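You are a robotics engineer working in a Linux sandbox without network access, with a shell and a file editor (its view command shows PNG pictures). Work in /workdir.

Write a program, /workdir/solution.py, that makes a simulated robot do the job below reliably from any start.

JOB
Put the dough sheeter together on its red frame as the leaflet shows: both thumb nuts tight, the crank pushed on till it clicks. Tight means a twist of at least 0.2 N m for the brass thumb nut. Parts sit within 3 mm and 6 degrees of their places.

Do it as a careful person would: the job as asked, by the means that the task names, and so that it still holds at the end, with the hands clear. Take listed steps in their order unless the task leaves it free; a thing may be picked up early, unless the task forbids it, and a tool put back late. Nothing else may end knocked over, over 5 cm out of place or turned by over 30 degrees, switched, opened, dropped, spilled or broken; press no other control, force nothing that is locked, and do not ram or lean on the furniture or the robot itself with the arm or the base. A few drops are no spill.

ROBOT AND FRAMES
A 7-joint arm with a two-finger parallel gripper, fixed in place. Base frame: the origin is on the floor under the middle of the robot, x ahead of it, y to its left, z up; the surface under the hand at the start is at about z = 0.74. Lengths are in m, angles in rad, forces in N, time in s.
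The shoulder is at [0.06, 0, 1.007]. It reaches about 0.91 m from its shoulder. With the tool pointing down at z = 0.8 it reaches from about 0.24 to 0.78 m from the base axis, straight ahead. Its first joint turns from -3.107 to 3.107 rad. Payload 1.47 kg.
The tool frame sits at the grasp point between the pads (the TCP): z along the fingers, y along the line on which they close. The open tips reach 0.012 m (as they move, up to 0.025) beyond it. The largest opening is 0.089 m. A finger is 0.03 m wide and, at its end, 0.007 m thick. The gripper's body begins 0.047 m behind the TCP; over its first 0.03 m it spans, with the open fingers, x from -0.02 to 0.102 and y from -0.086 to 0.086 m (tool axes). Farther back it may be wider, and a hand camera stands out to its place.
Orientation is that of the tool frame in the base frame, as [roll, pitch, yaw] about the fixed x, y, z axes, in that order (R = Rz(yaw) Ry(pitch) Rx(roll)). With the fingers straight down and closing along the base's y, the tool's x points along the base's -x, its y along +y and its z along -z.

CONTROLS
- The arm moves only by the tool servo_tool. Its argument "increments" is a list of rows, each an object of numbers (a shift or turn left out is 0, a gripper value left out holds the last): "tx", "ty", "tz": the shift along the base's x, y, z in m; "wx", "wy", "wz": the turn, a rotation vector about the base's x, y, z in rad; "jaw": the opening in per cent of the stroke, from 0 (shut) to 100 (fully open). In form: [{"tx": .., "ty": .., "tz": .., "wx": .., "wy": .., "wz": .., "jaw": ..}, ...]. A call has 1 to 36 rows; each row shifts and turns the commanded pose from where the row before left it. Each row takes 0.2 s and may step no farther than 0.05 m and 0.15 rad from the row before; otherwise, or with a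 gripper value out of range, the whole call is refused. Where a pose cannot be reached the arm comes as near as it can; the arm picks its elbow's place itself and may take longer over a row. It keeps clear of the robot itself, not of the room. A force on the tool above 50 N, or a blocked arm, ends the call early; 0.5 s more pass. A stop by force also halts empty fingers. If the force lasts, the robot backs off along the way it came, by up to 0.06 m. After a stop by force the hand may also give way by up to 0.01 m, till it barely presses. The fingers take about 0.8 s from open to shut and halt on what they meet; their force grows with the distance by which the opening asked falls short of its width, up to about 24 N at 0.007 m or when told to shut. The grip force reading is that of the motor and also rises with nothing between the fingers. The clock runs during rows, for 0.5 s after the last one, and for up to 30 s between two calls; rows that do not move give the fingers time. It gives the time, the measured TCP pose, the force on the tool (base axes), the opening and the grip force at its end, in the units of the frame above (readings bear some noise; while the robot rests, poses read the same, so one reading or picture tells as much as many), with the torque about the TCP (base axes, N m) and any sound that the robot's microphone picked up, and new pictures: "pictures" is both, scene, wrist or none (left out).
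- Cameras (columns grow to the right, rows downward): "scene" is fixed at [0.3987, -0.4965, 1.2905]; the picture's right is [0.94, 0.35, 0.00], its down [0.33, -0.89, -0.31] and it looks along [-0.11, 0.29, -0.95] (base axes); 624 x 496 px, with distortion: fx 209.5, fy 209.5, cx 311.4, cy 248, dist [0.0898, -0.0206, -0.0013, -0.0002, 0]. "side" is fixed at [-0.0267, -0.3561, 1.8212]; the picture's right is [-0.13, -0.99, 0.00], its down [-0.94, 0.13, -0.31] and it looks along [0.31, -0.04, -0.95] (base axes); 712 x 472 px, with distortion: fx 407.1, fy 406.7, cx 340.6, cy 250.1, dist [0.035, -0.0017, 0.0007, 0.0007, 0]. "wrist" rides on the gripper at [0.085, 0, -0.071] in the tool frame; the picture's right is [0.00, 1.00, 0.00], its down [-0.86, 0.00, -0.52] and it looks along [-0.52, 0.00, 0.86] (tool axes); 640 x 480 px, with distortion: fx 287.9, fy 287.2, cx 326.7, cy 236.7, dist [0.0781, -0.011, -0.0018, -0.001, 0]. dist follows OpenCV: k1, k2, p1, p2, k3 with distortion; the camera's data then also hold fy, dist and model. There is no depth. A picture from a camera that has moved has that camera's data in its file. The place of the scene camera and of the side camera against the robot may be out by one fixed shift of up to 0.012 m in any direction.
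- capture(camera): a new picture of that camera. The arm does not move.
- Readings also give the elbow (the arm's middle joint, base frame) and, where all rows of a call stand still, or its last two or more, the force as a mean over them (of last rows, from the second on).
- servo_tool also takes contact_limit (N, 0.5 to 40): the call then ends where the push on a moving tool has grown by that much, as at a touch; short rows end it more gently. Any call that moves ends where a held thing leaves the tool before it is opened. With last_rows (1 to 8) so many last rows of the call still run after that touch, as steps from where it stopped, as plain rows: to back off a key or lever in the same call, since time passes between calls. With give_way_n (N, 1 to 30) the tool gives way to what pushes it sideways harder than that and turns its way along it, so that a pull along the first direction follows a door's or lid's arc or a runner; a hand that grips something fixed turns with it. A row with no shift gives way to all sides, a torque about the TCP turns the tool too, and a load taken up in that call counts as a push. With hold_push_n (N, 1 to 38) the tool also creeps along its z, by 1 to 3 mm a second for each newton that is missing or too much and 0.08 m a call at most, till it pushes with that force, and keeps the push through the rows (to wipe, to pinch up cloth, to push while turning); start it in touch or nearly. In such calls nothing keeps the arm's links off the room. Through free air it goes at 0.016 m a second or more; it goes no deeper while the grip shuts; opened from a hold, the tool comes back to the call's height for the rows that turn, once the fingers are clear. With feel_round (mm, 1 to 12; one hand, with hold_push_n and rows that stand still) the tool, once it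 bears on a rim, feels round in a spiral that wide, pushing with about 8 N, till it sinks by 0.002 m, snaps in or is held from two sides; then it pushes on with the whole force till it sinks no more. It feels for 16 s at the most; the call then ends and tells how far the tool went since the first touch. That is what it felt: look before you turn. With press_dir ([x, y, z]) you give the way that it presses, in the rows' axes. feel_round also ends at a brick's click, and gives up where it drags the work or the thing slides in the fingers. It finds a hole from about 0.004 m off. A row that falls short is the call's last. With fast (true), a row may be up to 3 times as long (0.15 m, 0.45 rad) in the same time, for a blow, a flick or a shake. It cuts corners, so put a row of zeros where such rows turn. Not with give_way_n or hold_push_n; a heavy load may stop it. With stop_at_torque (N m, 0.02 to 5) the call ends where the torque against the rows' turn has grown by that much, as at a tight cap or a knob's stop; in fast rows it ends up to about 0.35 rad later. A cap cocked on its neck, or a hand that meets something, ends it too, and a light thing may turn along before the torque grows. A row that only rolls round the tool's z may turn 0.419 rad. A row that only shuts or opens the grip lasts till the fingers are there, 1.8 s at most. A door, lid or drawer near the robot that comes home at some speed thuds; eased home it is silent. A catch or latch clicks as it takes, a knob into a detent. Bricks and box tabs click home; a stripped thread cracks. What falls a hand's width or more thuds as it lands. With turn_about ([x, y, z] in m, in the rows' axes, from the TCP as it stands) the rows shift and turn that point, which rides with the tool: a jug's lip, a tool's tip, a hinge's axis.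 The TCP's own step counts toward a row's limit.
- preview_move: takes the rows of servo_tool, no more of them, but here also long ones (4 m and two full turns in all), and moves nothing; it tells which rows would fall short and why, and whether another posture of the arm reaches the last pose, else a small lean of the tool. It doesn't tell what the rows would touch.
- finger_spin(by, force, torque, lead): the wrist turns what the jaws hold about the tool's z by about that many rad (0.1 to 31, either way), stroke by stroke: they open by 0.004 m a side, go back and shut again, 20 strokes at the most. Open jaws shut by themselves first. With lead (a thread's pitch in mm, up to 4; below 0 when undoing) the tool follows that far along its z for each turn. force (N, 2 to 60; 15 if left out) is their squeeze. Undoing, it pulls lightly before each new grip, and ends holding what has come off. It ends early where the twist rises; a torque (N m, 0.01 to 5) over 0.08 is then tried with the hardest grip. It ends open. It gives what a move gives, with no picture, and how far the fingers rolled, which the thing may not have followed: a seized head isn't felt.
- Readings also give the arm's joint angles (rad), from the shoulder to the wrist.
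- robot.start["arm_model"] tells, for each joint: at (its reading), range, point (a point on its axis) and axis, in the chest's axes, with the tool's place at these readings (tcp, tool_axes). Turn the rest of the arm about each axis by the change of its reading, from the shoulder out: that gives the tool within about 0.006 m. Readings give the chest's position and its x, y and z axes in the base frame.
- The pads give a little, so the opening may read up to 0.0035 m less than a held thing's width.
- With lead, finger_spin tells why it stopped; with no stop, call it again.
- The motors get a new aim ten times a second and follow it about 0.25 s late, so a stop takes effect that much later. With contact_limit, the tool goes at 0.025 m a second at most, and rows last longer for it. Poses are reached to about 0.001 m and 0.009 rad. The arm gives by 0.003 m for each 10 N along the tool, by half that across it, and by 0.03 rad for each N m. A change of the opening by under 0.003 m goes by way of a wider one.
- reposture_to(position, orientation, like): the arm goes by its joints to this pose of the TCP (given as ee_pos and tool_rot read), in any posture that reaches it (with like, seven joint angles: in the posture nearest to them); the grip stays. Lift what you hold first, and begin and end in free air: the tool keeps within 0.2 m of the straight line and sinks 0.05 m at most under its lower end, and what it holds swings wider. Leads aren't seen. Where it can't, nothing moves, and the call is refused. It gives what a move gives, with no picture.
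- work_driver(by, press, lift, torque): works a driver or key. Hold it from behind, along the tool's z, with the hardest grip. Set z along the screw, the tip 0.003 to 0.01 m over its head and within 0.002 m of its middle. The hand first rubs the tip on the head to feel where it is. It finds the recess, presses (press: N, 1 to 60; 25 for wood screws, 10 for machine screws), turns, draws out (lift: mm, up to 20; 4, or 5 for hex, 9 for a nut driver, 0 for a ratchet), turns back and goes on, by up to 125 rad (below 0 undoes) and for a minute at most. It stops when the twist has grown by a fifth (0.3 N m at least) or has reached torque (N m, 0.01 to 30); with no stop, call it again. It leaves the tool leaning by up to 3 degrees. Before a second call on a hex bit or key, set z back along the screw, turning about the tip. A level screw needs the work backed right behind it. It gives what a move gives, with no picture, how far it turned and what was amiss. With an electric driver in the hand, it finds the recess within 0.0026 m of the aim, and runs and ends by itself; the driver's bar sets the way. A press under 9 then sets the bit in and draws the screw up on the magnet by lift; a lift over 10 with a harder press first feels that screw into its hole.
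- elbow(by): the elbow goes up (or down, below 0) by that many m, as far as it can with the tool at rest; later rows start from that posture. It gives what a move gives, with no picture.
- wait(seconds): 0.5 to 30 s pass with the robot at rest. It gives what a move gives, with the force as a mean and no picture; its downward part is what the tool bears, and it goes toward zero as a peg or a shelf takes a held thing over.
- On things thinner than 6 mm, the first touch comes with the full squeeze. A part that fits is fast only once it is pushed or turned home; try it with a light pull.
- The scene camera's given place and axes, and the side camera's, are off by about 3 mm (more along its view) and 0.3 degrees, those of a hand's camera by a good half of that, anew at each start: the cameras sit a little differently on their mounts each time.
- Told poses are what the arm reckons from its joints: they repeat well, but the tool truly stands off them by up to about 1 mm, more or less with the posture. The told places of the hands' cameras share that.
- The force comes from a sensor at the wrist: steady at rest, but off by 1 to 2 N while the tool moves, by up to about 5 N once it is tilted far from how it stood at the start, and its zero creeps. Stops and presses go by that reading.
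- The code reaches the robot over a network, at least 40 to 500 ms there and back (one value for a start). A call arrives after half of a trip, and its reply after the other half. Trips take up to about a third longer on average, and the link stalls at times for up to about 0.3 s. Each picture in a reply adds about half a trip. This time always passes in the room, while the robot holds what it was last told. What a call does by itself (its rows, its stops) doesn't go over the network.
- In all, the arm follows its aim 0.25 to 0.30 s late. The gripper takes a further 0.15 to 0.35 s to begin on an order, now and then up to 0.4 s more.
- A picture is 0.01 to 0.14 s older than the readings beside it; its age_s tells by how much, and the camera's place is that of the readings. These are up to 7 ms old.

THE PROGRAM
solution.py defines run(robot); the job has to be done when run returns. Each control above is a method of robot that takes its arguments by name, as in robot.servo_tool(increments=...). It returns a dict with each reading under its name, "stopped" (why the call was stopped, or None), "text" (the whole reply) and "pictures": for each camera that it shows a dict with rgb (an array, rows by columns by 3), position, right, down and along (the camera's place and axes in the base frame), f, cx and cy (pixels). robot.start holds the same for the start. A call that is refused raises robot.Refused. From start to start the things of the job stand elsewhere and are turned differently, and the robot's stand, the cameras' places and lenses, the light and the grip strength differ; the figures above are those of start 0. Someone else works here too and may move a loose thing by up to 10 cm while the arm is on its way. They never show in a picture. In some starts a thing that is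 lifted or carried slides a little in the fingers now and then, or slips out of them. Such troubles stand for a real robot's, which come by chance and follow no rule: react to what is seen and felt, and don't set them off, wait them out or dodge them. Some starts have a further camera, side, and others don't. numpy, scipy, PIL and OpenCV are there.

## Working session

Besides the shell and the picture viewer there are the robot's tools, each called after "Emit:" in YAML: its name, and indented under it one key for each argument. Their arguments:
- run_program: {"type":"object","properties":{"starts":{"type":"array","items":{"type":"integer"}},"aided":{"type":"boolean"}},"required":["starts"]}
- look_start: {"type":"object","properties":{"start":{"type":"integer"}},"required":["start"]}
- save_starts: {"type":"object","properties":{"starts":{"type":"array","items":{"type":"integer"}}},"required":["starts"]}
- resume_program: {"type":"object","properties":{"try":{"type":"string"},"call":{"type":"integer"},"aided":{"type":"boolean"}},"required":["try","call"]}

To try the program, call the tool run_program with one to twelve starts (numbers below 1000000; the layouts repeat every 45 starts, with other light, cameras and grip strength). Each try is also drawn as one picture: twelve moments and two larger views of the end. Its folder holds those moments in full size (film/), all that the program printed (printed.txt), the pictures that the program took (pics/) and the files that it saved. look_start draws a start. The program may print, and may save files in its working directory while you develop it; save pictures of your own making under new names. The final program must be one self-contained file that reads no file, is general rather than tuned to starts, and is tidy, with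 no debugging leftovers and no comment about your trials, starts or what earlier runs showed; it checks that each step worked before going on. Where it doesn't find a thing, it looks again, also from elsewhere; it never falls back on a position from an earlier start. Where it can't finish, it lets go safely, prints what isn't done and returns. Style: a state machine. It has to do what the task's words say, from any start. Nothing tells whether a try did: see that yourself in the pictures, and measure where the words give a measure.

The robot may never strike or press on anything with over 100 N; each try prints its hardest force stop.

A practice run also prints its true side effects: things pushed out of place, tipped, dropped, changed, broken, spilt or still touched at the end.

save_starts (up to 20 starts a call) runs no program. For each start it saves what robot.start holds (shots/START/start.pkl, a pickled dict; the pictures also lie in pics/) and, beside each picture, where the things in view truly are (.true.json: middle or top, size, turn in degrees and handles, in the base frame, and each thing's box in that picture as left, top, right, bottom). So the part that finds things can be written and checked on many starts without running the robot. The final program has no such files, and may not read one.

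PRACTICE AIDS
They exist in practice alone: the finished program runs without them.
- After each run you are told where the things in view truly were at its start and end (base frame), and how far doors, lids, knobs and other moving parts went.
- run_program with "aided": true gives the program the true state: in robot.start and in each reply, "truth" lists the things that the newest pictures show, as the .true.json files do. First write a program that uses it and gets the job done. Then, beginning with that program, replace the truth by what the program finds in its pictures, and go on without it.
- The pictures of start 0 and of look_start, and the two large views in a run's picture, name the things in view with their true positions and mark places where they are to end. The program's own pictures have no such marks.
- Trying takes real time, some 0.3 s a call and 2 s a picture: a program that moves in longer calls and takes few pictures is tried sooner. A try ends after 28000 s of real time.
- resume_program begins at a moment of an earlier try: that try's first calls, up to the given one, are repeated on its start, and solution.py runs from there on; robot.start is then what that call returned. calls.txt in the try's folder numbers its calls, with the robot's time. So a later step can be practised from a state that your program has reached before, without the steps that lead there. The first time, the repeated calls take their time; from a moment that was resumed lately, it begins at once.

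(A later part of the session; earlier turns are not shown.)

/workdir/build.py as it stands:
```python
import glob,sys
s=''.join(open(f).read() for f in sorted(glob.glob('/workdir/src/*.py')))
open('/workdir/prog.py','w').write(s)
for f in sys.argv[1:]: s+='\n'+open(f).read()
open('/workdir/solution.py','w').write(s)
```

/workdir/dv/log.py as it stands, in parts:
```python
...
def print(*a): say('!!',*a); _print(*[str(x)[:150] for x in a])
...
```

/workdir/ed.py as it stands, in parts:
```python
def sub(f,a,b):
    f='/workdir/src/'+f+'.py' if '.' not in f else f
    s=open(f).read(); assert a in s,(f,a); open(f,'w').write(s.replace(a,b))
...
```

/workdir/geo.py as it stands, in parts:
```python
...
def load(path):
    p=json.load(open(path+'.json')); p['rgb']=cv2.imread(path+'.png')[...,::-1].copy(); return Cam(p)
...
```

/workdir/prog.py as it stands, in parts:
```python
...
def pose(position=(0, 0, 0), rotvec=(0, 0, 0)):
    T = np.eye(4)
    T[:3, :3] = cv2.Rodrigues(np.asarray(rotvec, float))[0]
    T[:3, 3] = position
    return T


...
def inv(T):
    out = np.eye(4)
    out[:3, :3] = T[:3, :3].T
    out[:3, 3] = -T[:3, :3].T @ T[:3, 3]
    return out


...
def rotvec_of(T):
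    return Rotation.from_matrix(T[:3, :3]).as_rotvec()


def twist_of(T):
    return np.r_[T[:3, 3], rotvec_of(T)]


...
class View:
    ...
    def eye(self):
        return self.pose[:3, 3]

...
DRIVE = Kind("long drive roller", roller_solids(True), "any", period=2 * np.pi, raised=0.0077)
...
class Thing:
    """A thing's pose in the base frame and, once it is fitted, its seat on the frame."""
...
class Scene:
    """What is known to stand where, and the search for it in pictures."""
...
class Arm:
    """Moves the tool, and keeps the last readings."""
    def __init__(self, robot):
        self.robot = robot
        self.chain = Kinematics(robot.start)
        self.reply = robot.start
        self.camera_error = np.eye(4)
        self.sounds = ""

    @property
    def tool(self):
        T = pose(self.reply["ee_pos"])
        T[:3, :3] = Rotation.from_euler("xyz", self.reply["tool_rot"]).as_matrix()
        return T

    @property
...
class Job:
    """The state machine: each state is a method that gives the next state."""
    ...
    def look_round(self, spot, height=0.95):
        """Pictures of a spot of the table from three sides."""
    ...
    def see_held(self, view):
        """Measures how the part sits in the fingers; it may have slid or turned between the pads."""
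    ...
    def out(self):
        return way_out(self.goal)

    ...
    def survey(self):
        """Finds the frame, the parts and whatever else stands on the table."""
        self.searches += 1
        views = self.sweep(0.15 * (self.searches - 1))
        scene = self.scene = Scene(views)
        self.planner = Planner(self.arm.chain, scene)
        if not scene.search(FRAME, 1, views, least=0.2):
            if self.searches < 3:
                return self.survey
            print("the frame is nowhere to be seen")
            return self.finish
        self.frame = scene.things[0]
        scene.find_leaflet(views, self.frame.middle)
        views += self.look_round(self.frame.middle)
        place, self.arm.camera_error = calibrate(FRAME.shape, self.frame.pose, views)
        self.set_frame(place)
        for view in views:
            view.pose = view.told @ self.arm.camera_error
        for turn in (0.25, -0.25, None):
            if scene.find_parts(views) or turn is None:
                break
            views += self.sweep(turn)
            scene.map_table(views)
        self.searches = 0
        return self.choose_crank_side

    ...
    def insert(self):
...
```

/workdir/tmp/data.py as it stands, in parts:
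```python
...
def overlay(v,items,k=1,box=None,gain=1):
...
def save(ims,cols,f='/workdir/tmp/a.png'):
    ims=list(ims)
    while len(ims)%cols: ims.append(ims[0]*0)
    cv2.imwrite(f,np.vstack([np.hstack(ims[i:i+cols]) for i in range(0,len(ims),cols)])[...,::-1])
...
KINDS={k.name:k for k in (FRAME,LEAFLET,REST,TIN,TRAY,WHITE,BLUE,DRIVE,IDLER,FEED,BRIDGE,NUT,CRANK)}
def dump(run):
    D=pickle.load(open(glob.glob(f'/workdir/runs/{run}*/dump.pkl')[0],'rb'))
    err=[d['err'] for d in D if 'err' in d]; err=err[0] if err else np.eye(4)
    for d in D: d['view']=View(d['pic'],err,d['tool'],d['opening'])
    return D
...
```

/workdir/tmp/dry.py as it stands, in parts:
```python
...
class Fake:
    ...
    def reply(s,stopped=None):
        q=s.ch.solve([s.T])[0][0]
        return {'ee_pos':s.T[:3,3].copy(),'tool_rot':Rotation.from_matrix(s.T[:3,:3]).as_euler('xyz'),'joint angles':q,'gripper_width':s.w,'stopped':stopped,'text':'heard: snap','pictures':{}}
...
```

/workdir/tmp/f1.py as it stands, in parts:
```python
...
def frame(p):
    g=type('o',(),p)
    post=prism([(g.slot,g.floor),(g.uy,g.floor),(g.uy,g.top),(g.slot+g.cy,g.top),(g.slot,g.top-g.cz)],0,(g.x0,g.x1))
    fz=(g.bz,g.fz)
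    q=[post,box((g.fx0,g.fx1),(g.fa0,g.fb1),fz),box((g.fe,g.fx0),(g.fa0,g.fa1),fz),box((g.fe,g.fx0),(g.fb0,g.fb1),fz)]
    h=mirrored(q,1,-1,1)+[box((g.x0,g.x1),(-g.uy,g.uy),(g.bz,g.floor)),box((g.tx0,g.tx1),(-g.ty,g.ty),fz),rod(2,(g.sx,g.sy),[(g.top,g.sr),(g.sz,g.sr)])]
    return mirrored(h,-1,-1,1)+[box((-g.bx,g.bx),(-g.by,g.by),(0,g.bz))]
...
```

```bash
cd /workdir && python3 lg.py 033_start10 78-90 | cut -c1-260; cd tmp; cat > t54.py <<'E'
from data import *
D=dump('033_start10'); by={d['call']:d for d in D}
print(sorted(by))
ims=[]
for c in (84,85,88):
    d=by[c]; v=d['view']
    ims+= [overlay(v,[],1,None,1.0),overlay(v,[(DRIVE.shape,v.tool@d['held'])],1,None,1.0)]
save([ims[i*2+j] for j in range(2) for i in range(3)],3)
E
OMP_NUM_THREADS=1 python3 t54.py
```

```text
##### 033_start10
 #78 t228.5 servo1 [651.3 61.4 929.7] F [0.5 -0.3 0.3] M [0.05 0.07 0.01] w35.6 q357 [0. 0.01 0. ] el 1.25 PIC 
 frame 0.51 416.16 [-0.09 -0.06 0.04 -0.09 -0.15 -0.21]
 check [0.38 0.37] [0.6 0.35 -0.05 6.1 -10.07 -2.61] 60.99
== tick_off white block cpu94 MB477
== choose white block cpu94 MB477
 plan 0.9 grasp 0.0 pick 0.0 tilt 0 open 46 place 0.8 tilt 12
== approach long drive roller cpu95 MB477
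 #79 t234.4 servo12 [624.4 320.3 835.4] F [0.3 -0.1 0.7] M [0.01 0.03 0.01] w45.6  
 #80 t235.4 servo2 [624.4 320.3 835.4] F [0.2 -0.2 0.7] M [0.03 0.02 0.01] w45.6  PIC 
 look 0.43 [-0.82 0.43 0.02 -0.01 0.04 1.62]
 plan 0.9 grasp 0.0 pick 0.0 tilt 0 open 46 place 0.8 tilt 12
== grasp long drive roller cpu97 MB477
 #81 t238.1 servo1 [624.7 320.7 815.2] F [0.1 0. 0.4] M [0.01 0.02 0.01] w45.6  
 #82 t240.4 servo8 {cl: 8} [625.4 320.4 776.6] F [0.4 0. 0.5] M [0.01 0.05 0.01] w45.6  
 #83 t242.1 servo1 [625.8 321. 776.4] F [-0.6 -0.1 0.8] M [0.01 0.08 0.01] w29.6  
 #84 t244.1 servo7 [626. 320.5 816.5] F [0.9 -0.2 -3.4] M [0.05 0.14 0. ] w29.6  PIC 
== carry long drive roller cpu97 MB477
 held 0.53 [0.07 0.82 0.04 -0.03 -0.01 3.71] [0.53 0.46 0.24 0.46 0.23]
 #85 t250.6 servo27 [677.9 -14.4 956.8] F [0.9 -0.4 -2.8] M [0.06 0.09 0. ] w29.6  PIC 
== align long drive roller cpu97 MB477
 held 0.09 [-0.02 -1.2 -0.03 -0.45 -0.36 7.57] [0.09 0.03 -0.03 -0.05 -0.07 0.01 -0.15 -0.15 -0.15]
!! long drive roller, align: it does not show in the fingers
== recover long drive roller cpu104 MB512
 #86 t258.5 servo1 [677.9 -14.3 956.9] F [0.7 -0.4 -2.5] M [0.06 0.04 0. ] w29.6  
 #87 t259.3 servo1 [677.9 -14.3 956.9] F [0.6 -0.4 -2.6] M [0.07 0.03 0. ] w29.6  
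== carry long drive roller cpu104 MB512
 #88 t260.2 servo1 [677.9 -14.3 956.9] F [0.7 -0.3 -2.7] M [0.05 0.06 0. ] w29.6  PIC 
 held 0.07 [-0.11 -1.15 -0.1 -0.37 -0.06 7.45] [0.07 0.01 -0. 0.05 -0.09 -0.01 -0.17 -0.14 -0.14]
!! long drive roller, carry: it does not show in the fingers
== recover long drive roller cpu110 MB512
 #89 t266.5 servo1 [677.9 -14.3 956.9] F [0.6 -0.2 -2.7] M [0.04 0.04 0.01] w29.6  
 #90 t267.3 servo1 [677.9 -14.3 956.9] F [0.6 -0.4 -2.7] M [0.07 0.04 0. ] w29.6  
== carry long drive roller cpu110 MB512
[3, 5, 7, 9, 11, 13, 15, 17, 19, 21, 23, 25, 28, 31, 33, 37, 38, 39, 48, 50, 54, 55, 56, 63, 65, 69, 70, 71, 78, 80, 84, 85, 88, 91, 94, 97, 100, 103, 106]
```

View /workdir/tmp/a.png

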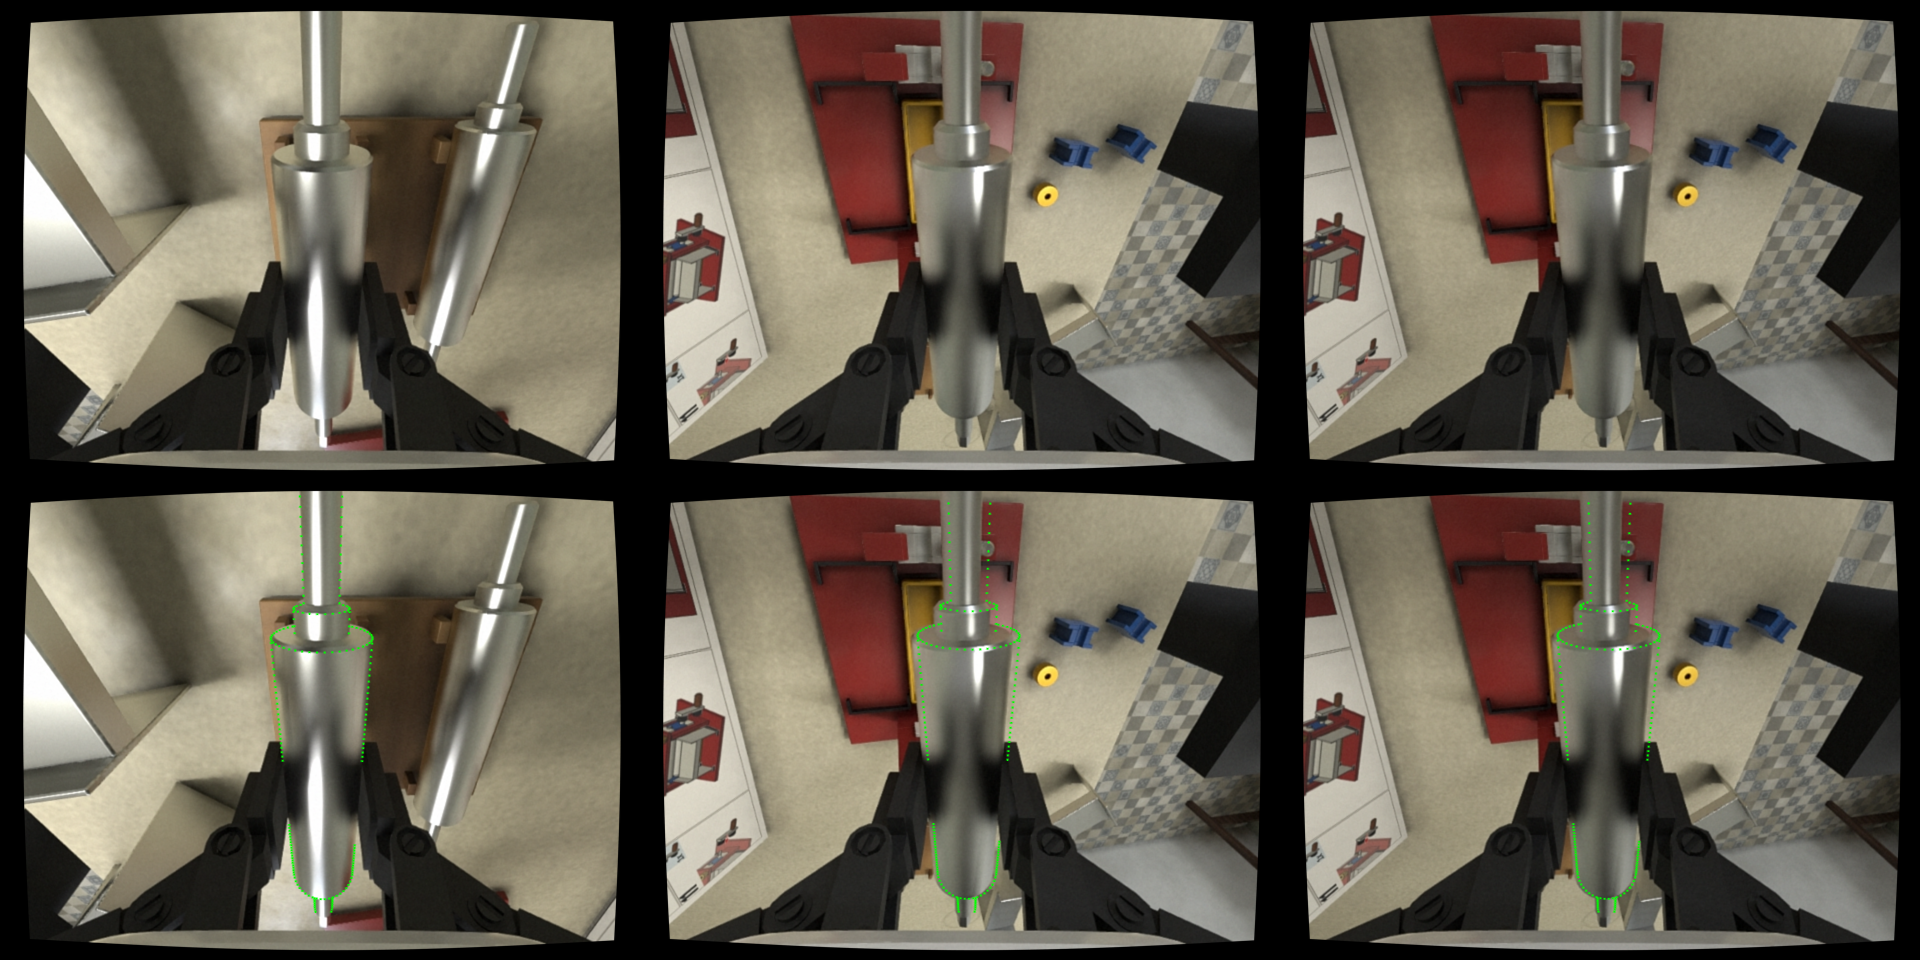

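```bash
cd /workdir/tmp; cat > t55.py <<'E'
from data import *
import sys
for run in sys.argv[1:]:
    D=pickle.load(open(glob.glob(f'/workdir/runs/{run}*/dump.pkl')[0],'rb'))
    ref=None
    for d in D:
        p=d['pic']; told=pose(p['position']); told[:3,:3]=Rotation.from_matrix(np.array([p['right'],p['down'],p['along']]).T).as_matrix()
        rel=inv(d['tool'])@told
        if ref is None: ref=rel; print(p['position'],p['right'],p['down'],p['along'],[k for k in p])
        print(d['call'],d.get('state'),twist_of(rel@inv(ref))*1000,round(d['opening']*1000,1),p.get('age_s'), twist_of(d['held'])*1000 if d.get('held') is not None else '')
E
OMP_NUM_THREADS=1 python3 t55.py 033_start10
```

```text
[ 0.26 -0.54  1.2 ] [-0.94 -0.34  0.  ] [-0.34  0.94  0.09] [-0.03  0.09 -1.  ] ['position', 'right', 'down', 'along', 'f', 'cx', 'cy', 'fy', 'dist', 'model', 'age_s', 'rgb']
3 None [0. 0. 0. 0. 0. 0.] 88.8 0.028 
5 None [ 0.2   0.29 -0.03 -1.84 -1.75 -0.77] 88.8 0.038 
7 None [ 0.45  0.37  0.15 -1.01 -2.49  0.82] 88.8 0.026 
9 None [ 0.62  1.07  0.09 -1.8  -2.97  0.66] 88.8 0.052 
11 None [ 0.54  1.44  0.01  1.26 -3.33  0.07] 88.8 0.051 
13 None [ 0.14  1.72 -0.14  1.26 -3.78  0.62] 88.8 0.052 
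15 None [ 0.1   1.34  0.16  0.85 -3.59  1.77] 88.8 0.04 
17 None [ 0.67  1.29  0.07  1.24 -3.37 -0.43] 88.8 0.042 
19 None [ 0.58  0.65  0.3   1.1  -2.44 -0.37] 88.8 0.04 
21 None [ 0.15  0.17 -0.2  -2.75 -1.51  0.5 ] 88.8 0.035 
23 None [-0.    0.19 -0.31  0.28 -1.24  0.29] 88.8 0.051 
25 None [-0.37  0.12  0.02 -0.7   0.55 -0.07] 88.8 0.052 
28 None [ 1.05  0.76 -0.33 -0.67 -1.99  0.39] 88.8 0.033 
31 survey [-0.21  2.04 -0.25  1.76 -3.44  1.91] 88.8 0.027 
33 approach [-0.49 -0.   -0.19  0.15  0.1   0.55] 50.8 0.043 
37 carry [-0.68  0.06 -0.06 -0.7  -0.49 -0.17] 35.2 0.022 [  -27.86    -0.99    26.76 -3140.24   -11.45     0.54]
38 None [-0.1  -0.17  0.28 -0.77 -1.32  0.31] 34.8 0.027 
39 align [-0.22  0.14 -0.18 -0.57 -0.78  1.71] 34.8 0.038 [  -29.17    -0.85    29.6  -3139.36    -5.61    29.99]
48 check [-0.49 -0.22 -0.03 -0.51 -0.4   1.29] 48.8 0.024 
50 approach [ 0.74  0.45 -0.22 -0.94 -3.18  1.19] 36.8 0.051 
54 carry [ 0.5   0.42 -0.09 -0.81 -3.21  1.26] 21.2 0.041 [   -6.46    -0.42    30.95  2222.92 -2219.28     0.73]
55 None [ 0.93  0.86 -0.24 -0.54 -2.5   0.19] 21.2 0.03 
56 align [ 1.05  0.85 -0.19 -0.46 -1.82  0.27] 21.2 0.049 [   -6.26     0.04    31.14  2224.24 -2216.97     1.58]
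63 check [ 0.88  1.02 -0.33 -0.83 -3.38 -0.24] 34.8 0.039 
65 approach [-0.07 -0.11 -0.07 -0.87 -0.23  0.02] 36.8 0.031 
69 carry [ 0.09  0.25 -0.07 -0.06 -1.08  0.45] 21.2 0.047 [  15.1    -0.46   31.19 2217.97 2223.23   -2.02]
70 None [ 0.99  0.52 -0.39 -2.06 -3.56  0.3 ] 21.2 0.036 
71 align [ 1.08  0.75 -0.36 -0.27 -3.66  1.17] 21.2 0.032 [  15.55   -0.1    31.6  2214.49 2225.89   -2.98]
78 check [ 0.77  0.69 -0.15 -0.74 -2.25  1.03] 35.6 0.031 
80 approach [ 0.43  1.61 -0.38  0.35 -3.47  1.6 ] 45.6 0.035 
84 carry [ 0.48  1.73 -0.31  0.34 -2.94  1.78] 29.6 0.031 [   1.88    0.83   13.72   -5.83 3141.57   -0.05]
85 align [-0.23 -0.22 -0.26  0.13 -0.41  1.13] 29.6 0.028 [   1.88    0.83   13.72   -5.83 3141.57   -0.05]
88 carry [-0.23 -0.16 -0.25  0.34 -0.34  0.21] 29.6 0.037 [   1.88    0.83   13.72   -5.83 3141.57   -0.05]
91 carry [-0.23 -0.16 -0.25  0.34 -0.34  0.21] 29.6 0.025 [   1.88    0.83   13.72   -5.83 3141.57   -0.05]
94 carry [-0.23 -0.16 -0.26  0.33 -0.4   0.2 ] 29.6 0.051 [   1.88    0.83   13.72   -5.83 3141.57   -0.05]
97 carry [-0.23 -0.16 -0.26  0.33 -0.4   0.2 ] 29.6 0.02 [   1.88    0.83   13.72   -5.83 3141.57   -0.05]
100 carry [-0.23 -0.16 -0.25  0.34 -0.34  0.21] 29.6 0.045 [   1.88    0.83   13.72   -5.83 3141.57   -0.05]
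103 carry [-0.23 -0.16 -0.25  0.34 -0.34  0.21] 29.6 0.023 [   1.88    0.83   13.72   -5.83 3141.57   -0.05]
106 carry [-0.23 -0.16 -0.25  0.34 -0.34  0.21] 29.6 0.042 [   1.88    0.83   13.72   -5.83 3141.57   -0.05]
```

```bash
cd /workdir/tmp; cat > t56.py <<'E'
from data import *
import sys
from scipy.optimize import least_squares
def load(run):
    D=pickle.load(open(glob.glob(f'/workdir/runs/{run}*/dump.pkl')[0],'rb')); out=[]
    for d in D:
        p=d['pic']; told=pose(p['position']); told[:3,:3]=Rotation.from_matrix(np.array([p['right'],p['down'],p['along']]).T).as_matrix()
        out.append((d['tool'],told))
    return out,D
for run in sys.argv[1:]:
    P,D=load(run); ref=inv(P[0][0])@P[0][1]
    # positions: told_p - tool_p = R c + w
    A=np.vstack([np.c_[T[:3,:3],np.eye(3)] for T,_ in P]); b=np.concatenate([C[:3,3]-T[:3,3] for T,C in P])
    x=np.linalg.lstsq(A,b,rcond=None)[0]; r=(A@x-b).reshape(-1,3)*1000
    x0=np.linalg.lstsq(A[:,:3],b,rcond=None)[0]; r0=(A[:,:3]@x0-b).reshape(-1,3)*1000
    print(run,len(P),'c',x[:3]*1000,'w',x[3:]*1000,'res',r.std(0),'without',r0.std(0))
    def f(z): return np.concatenate([rotvec_of(inv(C)@pose(rotvec=z[:3])@T@ref@pose(rotvec=z[3:])) for T,C in P])*1000
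    s=least_squares(f,np.zeros(6),x_scale=1e-3); print('   rot w',s.x[:3]*1000,'res',s.fun.reshape(-1,3).std(0),'without',f(np.zeros(6)).reshape(-1,3).std(0), 'C',twist_of(ref@pose(rotvec=s.x[3:])))
    print('   err',[twist_of(d['err'])*1000 for d in D if 'err' in d][:1])
E
OMP_NUM_THREADS=1 python3 t56.py 033_start10 033_start4 033_start6 033_start7 033_start8 033_start9 020_start0 023_start1 020_start3; python3 -c "
import pickle
s=pickle.load(open('/workdir/shots/2/start.pkl','rb'))
print(s['text']); print({k:(v if k!='rgb' else 0) for k,v in s['pictures']['wrist'].items()}); print(s['ee_pos'],s['tool_rot'])"
```

```text
033_start10 39 c [ 85.08   0.04 -70.59] w [ 1.    0.36 -0.34] res [0.13 0.13 0.13] without [0.35 0.39 0.12]
   rot w [-1.44  0.75  0.41] res [0.48 0.63 0.78] without [1.36 0.92 0.7 ] C [ 0.08 -0.   -0.07 -0.43 -0.43  1.53]
   err [array([ 1.8 ,  1.16, -1.02, -2.38, -0.62, -1.  ])]
033_start4 104 c [ 85.06  -0.02 -70.66] w [ 0.5  -0.43 -0.23] res [0.15 0.17 0.16] without [0.21 0.26 0.17]
   rot w [-0.98  0.01 -0.8 ] res [0.65 0.65 0.61] without [0.97 0.85 0.69] C [ 0.09 -0.   -0.07 -0.43 -0.43  1.53]
   err [array([ 0.65, -0.15, -1.1 , -2.86,  1.53, -0.77])]
033_start6 138 c [ 85.07  -0.01 -70.69] w [-0.14 -0.77 -0.31] res [0.17 0.17 0.15] without [0.3  0.27 0.16]
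   rot w [-1.99  0.7  -0.58] res [0.61 0.64 0.55] without [1.56 1.23 0.93] C [ 0.09  0.   -0.07 -0.43 -0.43  1.53]
   err [array([-0.12, -0.48, -1.88, -3.38,  5.87, -0.08])]
033_start7 126 c [ 85.06  -0.02 -70.69] w [-0.51  0.93 -0.38] res [0.17 0.16 0.15] without [0.37 0.31 0.16]
   rot w [-0.9  -0.2  -0.26] res [0.69 0.66 0.59] without [0.93 0.84 0.65] C [ 0.09 -0.   -0.07 -0.43 -0.43  1.53]
   err [array([ 0.88,  0.22, -0.18, -0.77,  0.69, -1.12])]
033_start8 101 c [ 85.06  -0.02 -70.76] w [ 0.99  0.05 -0.42] res [0.19 0.17 0.16] without [0.3  0.44 0.22]
   rot w [ 2.31 -0.18  1.29] res [0.57 0.58 0.59] without [1.52 1.17 0.92] C [ 0.09 -0.   -0.07 -0.43 -0.43  1.53]
   err [array([ 0.29, -0.38, -3.44, -1.84,  0.8 , -0.34])]
033_start9 97 c [ 85.06   0.03 -70.57] w [ 0.63 -0.66 -0.22] res [0.16 0.17 0.15] without [0.36 0.31 0.15]
   rot w [-0.84  1.04 -0.1 ] res [0.63 0.63 0.63] without [0.89 0.93 0.9 ] C [ 0.09 -0.   -0.07 -0.43 -0.43  1.53]
   err [array([-0.37, -2.52,  2.22, -0.45,  1.59, -0.7 ])]
020_start0 118 c [ 85.04   0.02 -70.62] w [ 0.76  0.62 -0.33] res [0.17 0.16 0.17] without [0.39 0.33 0.19]
   rot w [-0.39  0.8   0.81] res [0.69 0.62 0.65] without [0.91 0.8  0.72] C [ 0.08 -0.   -0.07 -0.43 -0.43  1.53]
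   err [array([-0.5 , -0.64,  0.05,  1.15, -0.85,  1.51])]
023_start1 94 c [ 85.08  -0.   -70.63] w [-0.08  0.66 -0.21] res [0.16 0.15 0.16] without [0.3  0.23 0.16]
   rot w [-0.22  0.24 -0.95] res [0.59 0.65 0.52] without [0.62 0.71 0.52] C [ 0.08 -0.   -0.07 -0.43 -0.43  1.53]
   err [array([ 1.15,  0.91,  5.28,  0.05,  2.51, -0.47])]
020_start3 95 c [ 85.05  -0.02 -70.55] w [ 0.9   0.23 -0.22] res [0.16 0.16 0.16] without [0.33 0.28 0.2 ]
   rot w [-0.26  0.57  1.29] res [0.55 0.65 0.63] without [0.67 0.8  0.74] C [ 0.08 -0.   -0.07 -0.43 -0.43  1.53]
   err [array([-0.38,  0.67, -1.14, -4.88,  3.69,  2.85])]
t: 0.0
ee_pos: [0.4414, -0.227, 1.0217]
tool_rot: [3.141, 0.0, -3.141]
wrist_force: [0.0, 0.0, 0.0]
ft_torque: [0.0, 0.0, 0.0]
gripper_width: 0.0887
finger_force: 0.1
joint angles: [-0.611, -0.115, 0.07, 2.011, 0.009, 1.246, 2.597]
elbow: [0.077, -0.008, 1.3038]
chest position: [-0.0003, 0.0, 1.007]
chest axes: [[1.0, 0.0, 0.0], [0.0, 1.0, 0.0], [0.0, 0.0, 1.0]]
{'position': array([ 0.3562, -0.2262,  1.0919]), 'right': array([-8.e-04,  1.e+00,  6.e-04]), 'down': array([8.565e-01, 4.000e-04, 5.162e-01]), 'along': array([ 0.5162,  0.0009, -0.8565]), 'f': 287.9, 'cx': 326.7, 'cy': 236.7, 'fy': 287.2, 'dist': array([ 0.0781, -0.011 , -0.0018, -0.001 ,  0.    ]), 'model': 'radial', 'age_s': 0.051, 'rgb': 0}
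[0.4414, -0.227, 1.0217] [3.141, 0.0, -3.141]
```

```bash
cd /workdir && cp -r src src_bak_033 && cat ed.py && cat > tmp/e1.py <<'E'
import sys; sys.path.insert(0,'/workdir')
from ed import *
sub('f_arm','''        self.camera_error = np.eye(4)
        self.sounds = ""

    @property
    def tool(self):
        T = pose(self.reply["ee_pos"])
        T[:3, :3] = Rotation.from_euler("xyz", self.reply["tool_rot"]).as_matrix()
        return T
''','''        self.camera_error, self.bias = np.eye(4), np.eye(4)
        self.sounds = ""

    @property
    def tool(self):
        T = pose(self.reply["ee_pos"] + self.bias[:3, 3])
        T[:3, :3] = self.bias[:3, :3] @ Rotation.from_euler("xyz", self.reply["tool_rot"]).as_matrix()
        return T

    def match_readings(self, views):
        """Finds the small bias, in base axes, by which the tool's readings stand off those of its camera."""
        unmount = inv(views[0].told) @ views[0].tool
        terms = np.vstack([np.c_[view.tool[:3, :3], np.eye(3)] for view in views])
        gaps = np.vstack([np.c_[(view.told @ unmount - view.tool)[:3, 3], rotvec_of(view.told @ unmount @ inv(view.tool))]
                          for view in views])
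        self.bias = pose(*np.linalg.lstsq(terms, gaps, rcond=0.02)[0][3:].T) @ self.bias
''')
sub('h_job','''        views += self.look_round(self.frame.middle)
        place,''','''        views += self.look_round(self.frame.middle)
        self.arm.match_readings(views)
        place,''')
E
python3 tmp/e1.py && python3 build.py dv/log.py && cd tmp && cat > t57.py <<'E'
from data import *
import sys,copy
def biased(run):
    D=dump(run); n=[i for i,d in enumerate(D) if d.get('state')=='survey'][0]
    class A: bias=np.eye(4)
    Arm.match_readings(A,[d['view'] for d in D[:14]]); B=A.bias
    for d in D:
        T=d['view'].tool.copy(); T[:3,:3]=B[:3,:3]@T[:3,:3]; T[:3,3]+=B[:3,3]; d['view'].tool=T
    return D,B
if __name__=='__main__':
  for run in sys.argv[1:]:
    D,B=biased(run); rel=[inv(d['view'].tool)@d['view'].told for d in D]
    print(run,twist_of(B)*1000,np.std([twist_of(r@inv(rel[0])) for r in rel],axis=0)*1000)
E
OMP_NUM_THREADS=1 python3 t57.py 033_start10 033_start4 033_start6 033_start7 033_start8 033_start9
```

```text
def sub(f,a,b):
    f='/workdir/src/'+f+'.py' if '.' not in f else f
    s=open(f).read(); assert a in s,(f,a); open(f,'w').write(s.replace(a,b))
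def cut(f,a,b,new):
    f='/workdir/src/'+f+'.py' if '.' not in f else f
    s=open(f).read(); i=s.index(a); j=s.index(b,i) if b else len(s); open(f,'w').write(s[:i]+new+s[j:])
033_start10 [ 0.87  0.19 -0.34 -1.65  1.08  1.02] [0.15 0.14 0.15 0.84 0.51 0.67]
033_start4 [ 0.51 -0.51 -0.41 -1.02 -0.06 -1.06] [0.16 0.15 0.16 0.64 0.65 0.63]
033_start6 [-0.29 -0.96 -0.33 -1.84  0.9  -0.5 ] [0.17 0.18 0.19 0.64 0.63 0.58]
033_start7 [-0.46  0.83 -0.65 -0.85 -0.69 -0.26] [0.16 0.16 0.16 0.76 0.73 0.59]
033_start8 [ 1.    0.2  -0.26  2.37 -0.11  1.25] [0.17 0.18 0.18 0.54 0.58 0.62]
033_start9 [ 0.48 -0.73 -0.11 -1.1   0.95  1.29] [0.18 0.17 0.16 0.78 0.66 0.59]
```

```bash
cd /workdir/tmp && cat > t58.py <<'E'
from data import *
from t57 import biased
import sys,types
import prog
for run in sys.argv[1:]:
    D,B=biased(run); job=Job.__new__(Job); last=None
    # each state's entry is the last picture of that state; earlier pictures belong to the next entry
    for i,d in enumerate(D):
        e=next((x for x in D[i:] if 'state' in x),None)
        if e is None or e['state'] not in ('carry','align','set_down'): 
            if e is not None and e['state'] not in('insert',): last=None
            continue
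        if e['held'] is None: continue
        job.scene=Scene.__new__(Scene); job.scene.things=[]
        for n,p,s,mine in e['things']:
            t=Thing(KINDS[n],p); t.seat=s; job.scene.things.append(t)
            if mine: job.part=t
        if last is None: job.held=inv(e['grasp'][0])
        last=1; out=[]
        job.note=lambda *a: out.append(a)
        try: job.see_held(d['view'])
        except Trouble: pass
        _,r,tw,al=out[0]
        flag=np.hypot(tw[0],tw[2])>1.5 or abs(tw[4])>25 or r<0.25
        print('*' if flag else ' ',run,d['call'],e['state'],job.part.kind.name,round(r,2),tw[[0,1,2,4]].round(1),al,flush=True)
E
(OMP_NUM_THREADS=1 python3 t58.py 033_start10 033_start4 033_start6 020_start0 020_start3 020_start4 > o1.txt 2>&1 &
OMP_NUM_THREADS=1 python3 t58.py 033_start7 033_start8 033_start9 023_start1 023_start4 023_start6 023_start10 > o2.txt 2>&1; wait); cat o1.txt o2.txt | wc -l; cat o1.txt o2.txt | grep -v '^  '
```

```text
555
* 033_start10 38 align crumb tray 0.4 [-0.6 -0.   1.8 17.8] [0.35 0.34 0.39 0.4  0.25]
* 033_start10 54 carry white block 0.41 [-1.6 -0.1 -1.  -1.6] [0.41 0.41 0.4  0.4 ]
* 033_start4 61 carry white block 0.39 [-2.1 -0.5 -2.1 83.6] [-0.04 -0.1   0.39  0.3   0.38]
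* 033_start4 62 align white block 0.49 [ -0.4   0.2   1.4 -91. ] [0.31 0.49 0.49 0.49 0.49]
* 033_start4 123 align blue block 0.45 [-1.  -0.2  1.8 51. ] [0.45 0.44 0.44 0.44 0.45]
* 033_start4 137 carry short roller 0.4 [ 0.1  0.1 -3.6  0.3] [0.25 0.3  0.4  0.35 0.32]
* 033_start4 152 carry white block 0.4 [ -2.2  -0.2  -0.9 -10.7] [0.37 0.4  0.4  0.4 ]
* 033_start4 183 align feed table 0.43 [-0.7  0.2  3.9 38. ] [0.22 0.43 0.4  0.24]
* 033_start4 184 align feed table 0.5 [-0.9  0.1  5.4 34.8] [-0.01  0.01  0.5   0.5   0.34]
* 033_start4 190 carry feed table 0.36 [ -1.3  -0.3   3.3 -19.1] [0.25 0.22 0.36 0.31 0.29]
* 033_start4 246 carry thumb nut 0.39 [ -2.8  -0.2   0.6 -12.1] [0.38 0.39 0.38 0.39]
* 033_start4 285 set_down crank 0.39 [ -1.2   0.2   1.  -10.4] [0.37 0.33 0.39 0.34 0.33]
* 033_start4 299 align crank 0.38 [ -0.7  -0.    3.5 -49.8] [0.07 0.07 0.36 0.38 0.37]
* 033_start6 85 carry long drive roller 0.36 [ 2.   0.3 -0.6  4.7] [0.27 0.2  0.36 0.3  0.32]
* 033_start6 100 carry blue block 0.37 [-1.2  0.3 -1.1  9.8] [0.37 0.37 0.37 0.37]
* 033_start6 146 carry short roller 0.35 [ 1.4  0.1 -0.8 -1.7] [0.22 0.34 0.35 0.3  0.28]
* 033_start6 181 align white block 0.43 [ -6.4   0.2   4.9 223.5] [0.42 0.37 0.43 0.36 0.35]
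* 033_start6 199 set_down white block 0.46 [   6.5   -0.3   -2.1 -222.8] [0.46 0.39 0.44 0.46 0.44]
* 033_start6 213 align white block 0.41 [ -6.3   0.4   5.1 237.3] [0.35 0.32 0.33 0.41 0.34]
* 033_start6 266 align white block 0.38 [ -6.8   0.1   5.1 260.5] [0.31 0.26 0.38 0.33 0.3 ]
* 033_start6 426 carry crank 0.5 [-1.3  0.1 -1.1  3. ] [0.31 0.46 0.46 0.5 ]
* 020_start0 60 carry white block 0.46 [  0.1   0.1   1.7 -71.5] [0.22 0.23 0.45 0.45 0.46]
* 020_start0 245 carry feed table 0.51 [ 0.3 -0.3 -2.4 66.3] [0.44 0.36 0.51 0.5  0.37]
* 020_start3 51 carry white block 0.45 [-2.1  0.2 -0.2  7.9] [0.45 0.45 0.44 0.45]
* 020_start3 91 carry blue block 0.48 [-2.3  0.3 -0.3  9.4] [0.48 0.48 0.47 0.3 ]
* 020_start3 238 carry crank 0.52 [ 2.4 -0.2 -0.2  2.4] [0.5  0.21 0.52 0.52 0.52]
* 020_start4 25 carry crumb tray 0.4 [ -3.    0.3   2.8 -12.7] [0.33 0.4  0.39 0.4  0.25]
* 020_start4 87 carry long drive roller 0.48 [-1.5  0.  -0.7  8.4] [0.48 0.46 0.48 0.47 0.39]
* 020_start4 128 align short roller 0.47 [ 1.2  0.2 -1.4  9.5] [0.43 0.46 0.47 0.37 0.4 ]
* 020_start4 153 align white block 0.41 [ -0.1  -0.2   0.2 114.9] [0.23 0.41 0.4  0.4  0.39]
* 020_start4 180 align feed table 0.59 [-0.2 -0.2  3.6 18. ] [0.4  0.34 0.59 0.52 0.38]
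* 020_start4 188 align feed table 0.53 [ 0.2  0.1  3.2 20.4] [0.32 0.2  0.53 0.46 0.21]
* 020_start4 196 carry feed table 0.54 [-0.7 -0.1 -2.  87.9] [0.23 0.31 0.54 0.53 0.36]
* 033_start7 139 carry short roller 0.38 [-1.1  0.1 -1.8  5.7] [0.36 0.34 0.38 0.34 0.33]
* 033_start7 169 carry white block 0.38 [ -2.4  -0.2   0.4 -14.7] [0.37 0.37 0.38 0.37]
* 033_start8 180 carry feed table 0.53 [-2.6  0.3 -0.6 14.8] [0.42 0.35 0.52 0.42 0.53]
* 033_start8 229 carry top bridge 0.43 [ 0.2  0.2 -2.2  2.9] [0.24 0.42 0.43 0.41 0.39]
* 033_start9 98 carry blue block 0.47 [-1.6  0.2 -0.7  3. ] [0.47 0.47 0.47 0.47]
* 023_start1 28 align crumb tray 0.36 [-0.9  0.4  1.6 45.8] [0.31 0.21 0.36 0.35 0.34]
* 023_start1 73 carry long drive roller 0.43 [ 0.3  0.  -2.9  5.1] [0.34 0.41 0.43 0.4  0.35]
* 023_start1 112 carry short roller 0.38 [-0.5  0.1 -2.7  9.2] [0.36 0.35 0.38 0.36 0.37]
* 023_start1 153 carry feed table 0.48 [ -1.2  -0.   -1.  -15.4] [0.37 0.38 0.48 0.41 0.37]
* 023_start1 154 align feed table 0.52 [-0.1  0.3 -0.5 27.9] [0.49 0.52 0.43 0.52 0.31]
* 023_start1 184 carry top bridge 0.48 [ 0.4  0.2 -2.2 -7.3] [0.48 0.48 0.48 0.48]
* 023_start1 243 carry crank 0.37 [-0.8  0.2 -2.6 -8.7] [0.36 0.12 0.37 0.37 0.36]
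* 023_start1 244 align crank 0.41 [ 2.2 -0.3  2.5  7.2] [0.21 0.28 0.36 0.41 0.4 ]
* 023_start4 41 align white block 0.43 [-0.7 -0.1  2.3 54. ] [0.43 0.43 0.43 0.43 0.43]
* 023_start4 69 align long drive roller 0.45 [ 0.8 -0.1  3.1  4.6] [0.23 0.2  0.45 0.38 0.32]
* 023_start4 107 carry short roller 0.35 [ 1.   0.   4.6 -1.7] [0.01 0.03 0.35 0.33 0.24]
* 023_start6 72 carry long drive roller 0.4 [ 1.5 -0.1 -0.3  1.6] [0.31 0.4  0.4  0.32 0.27]
* 023_start6 127 align white block 0.37 [ -6.5   0.7   5.8 224. ] [0.26 0.2  0.37 0.29 0.31]
* 023_start6 136 align white block 0.43 [   7.1   -0.2   -1.8 -236.1] [0.41 0.37 0.39 0.43 0.34]
* 023_start10 41 carry crumb tray 0.46 [-2.3  0.2  0.9  1.2] [0.45 0.41 0.46 0.32 0.41]
* 023_start10 84 carry crumb tray 0.42 [-2.9  0.  -0.1 -3.7] [0.33 0.26 0.42 0.41 0.3 ]
```

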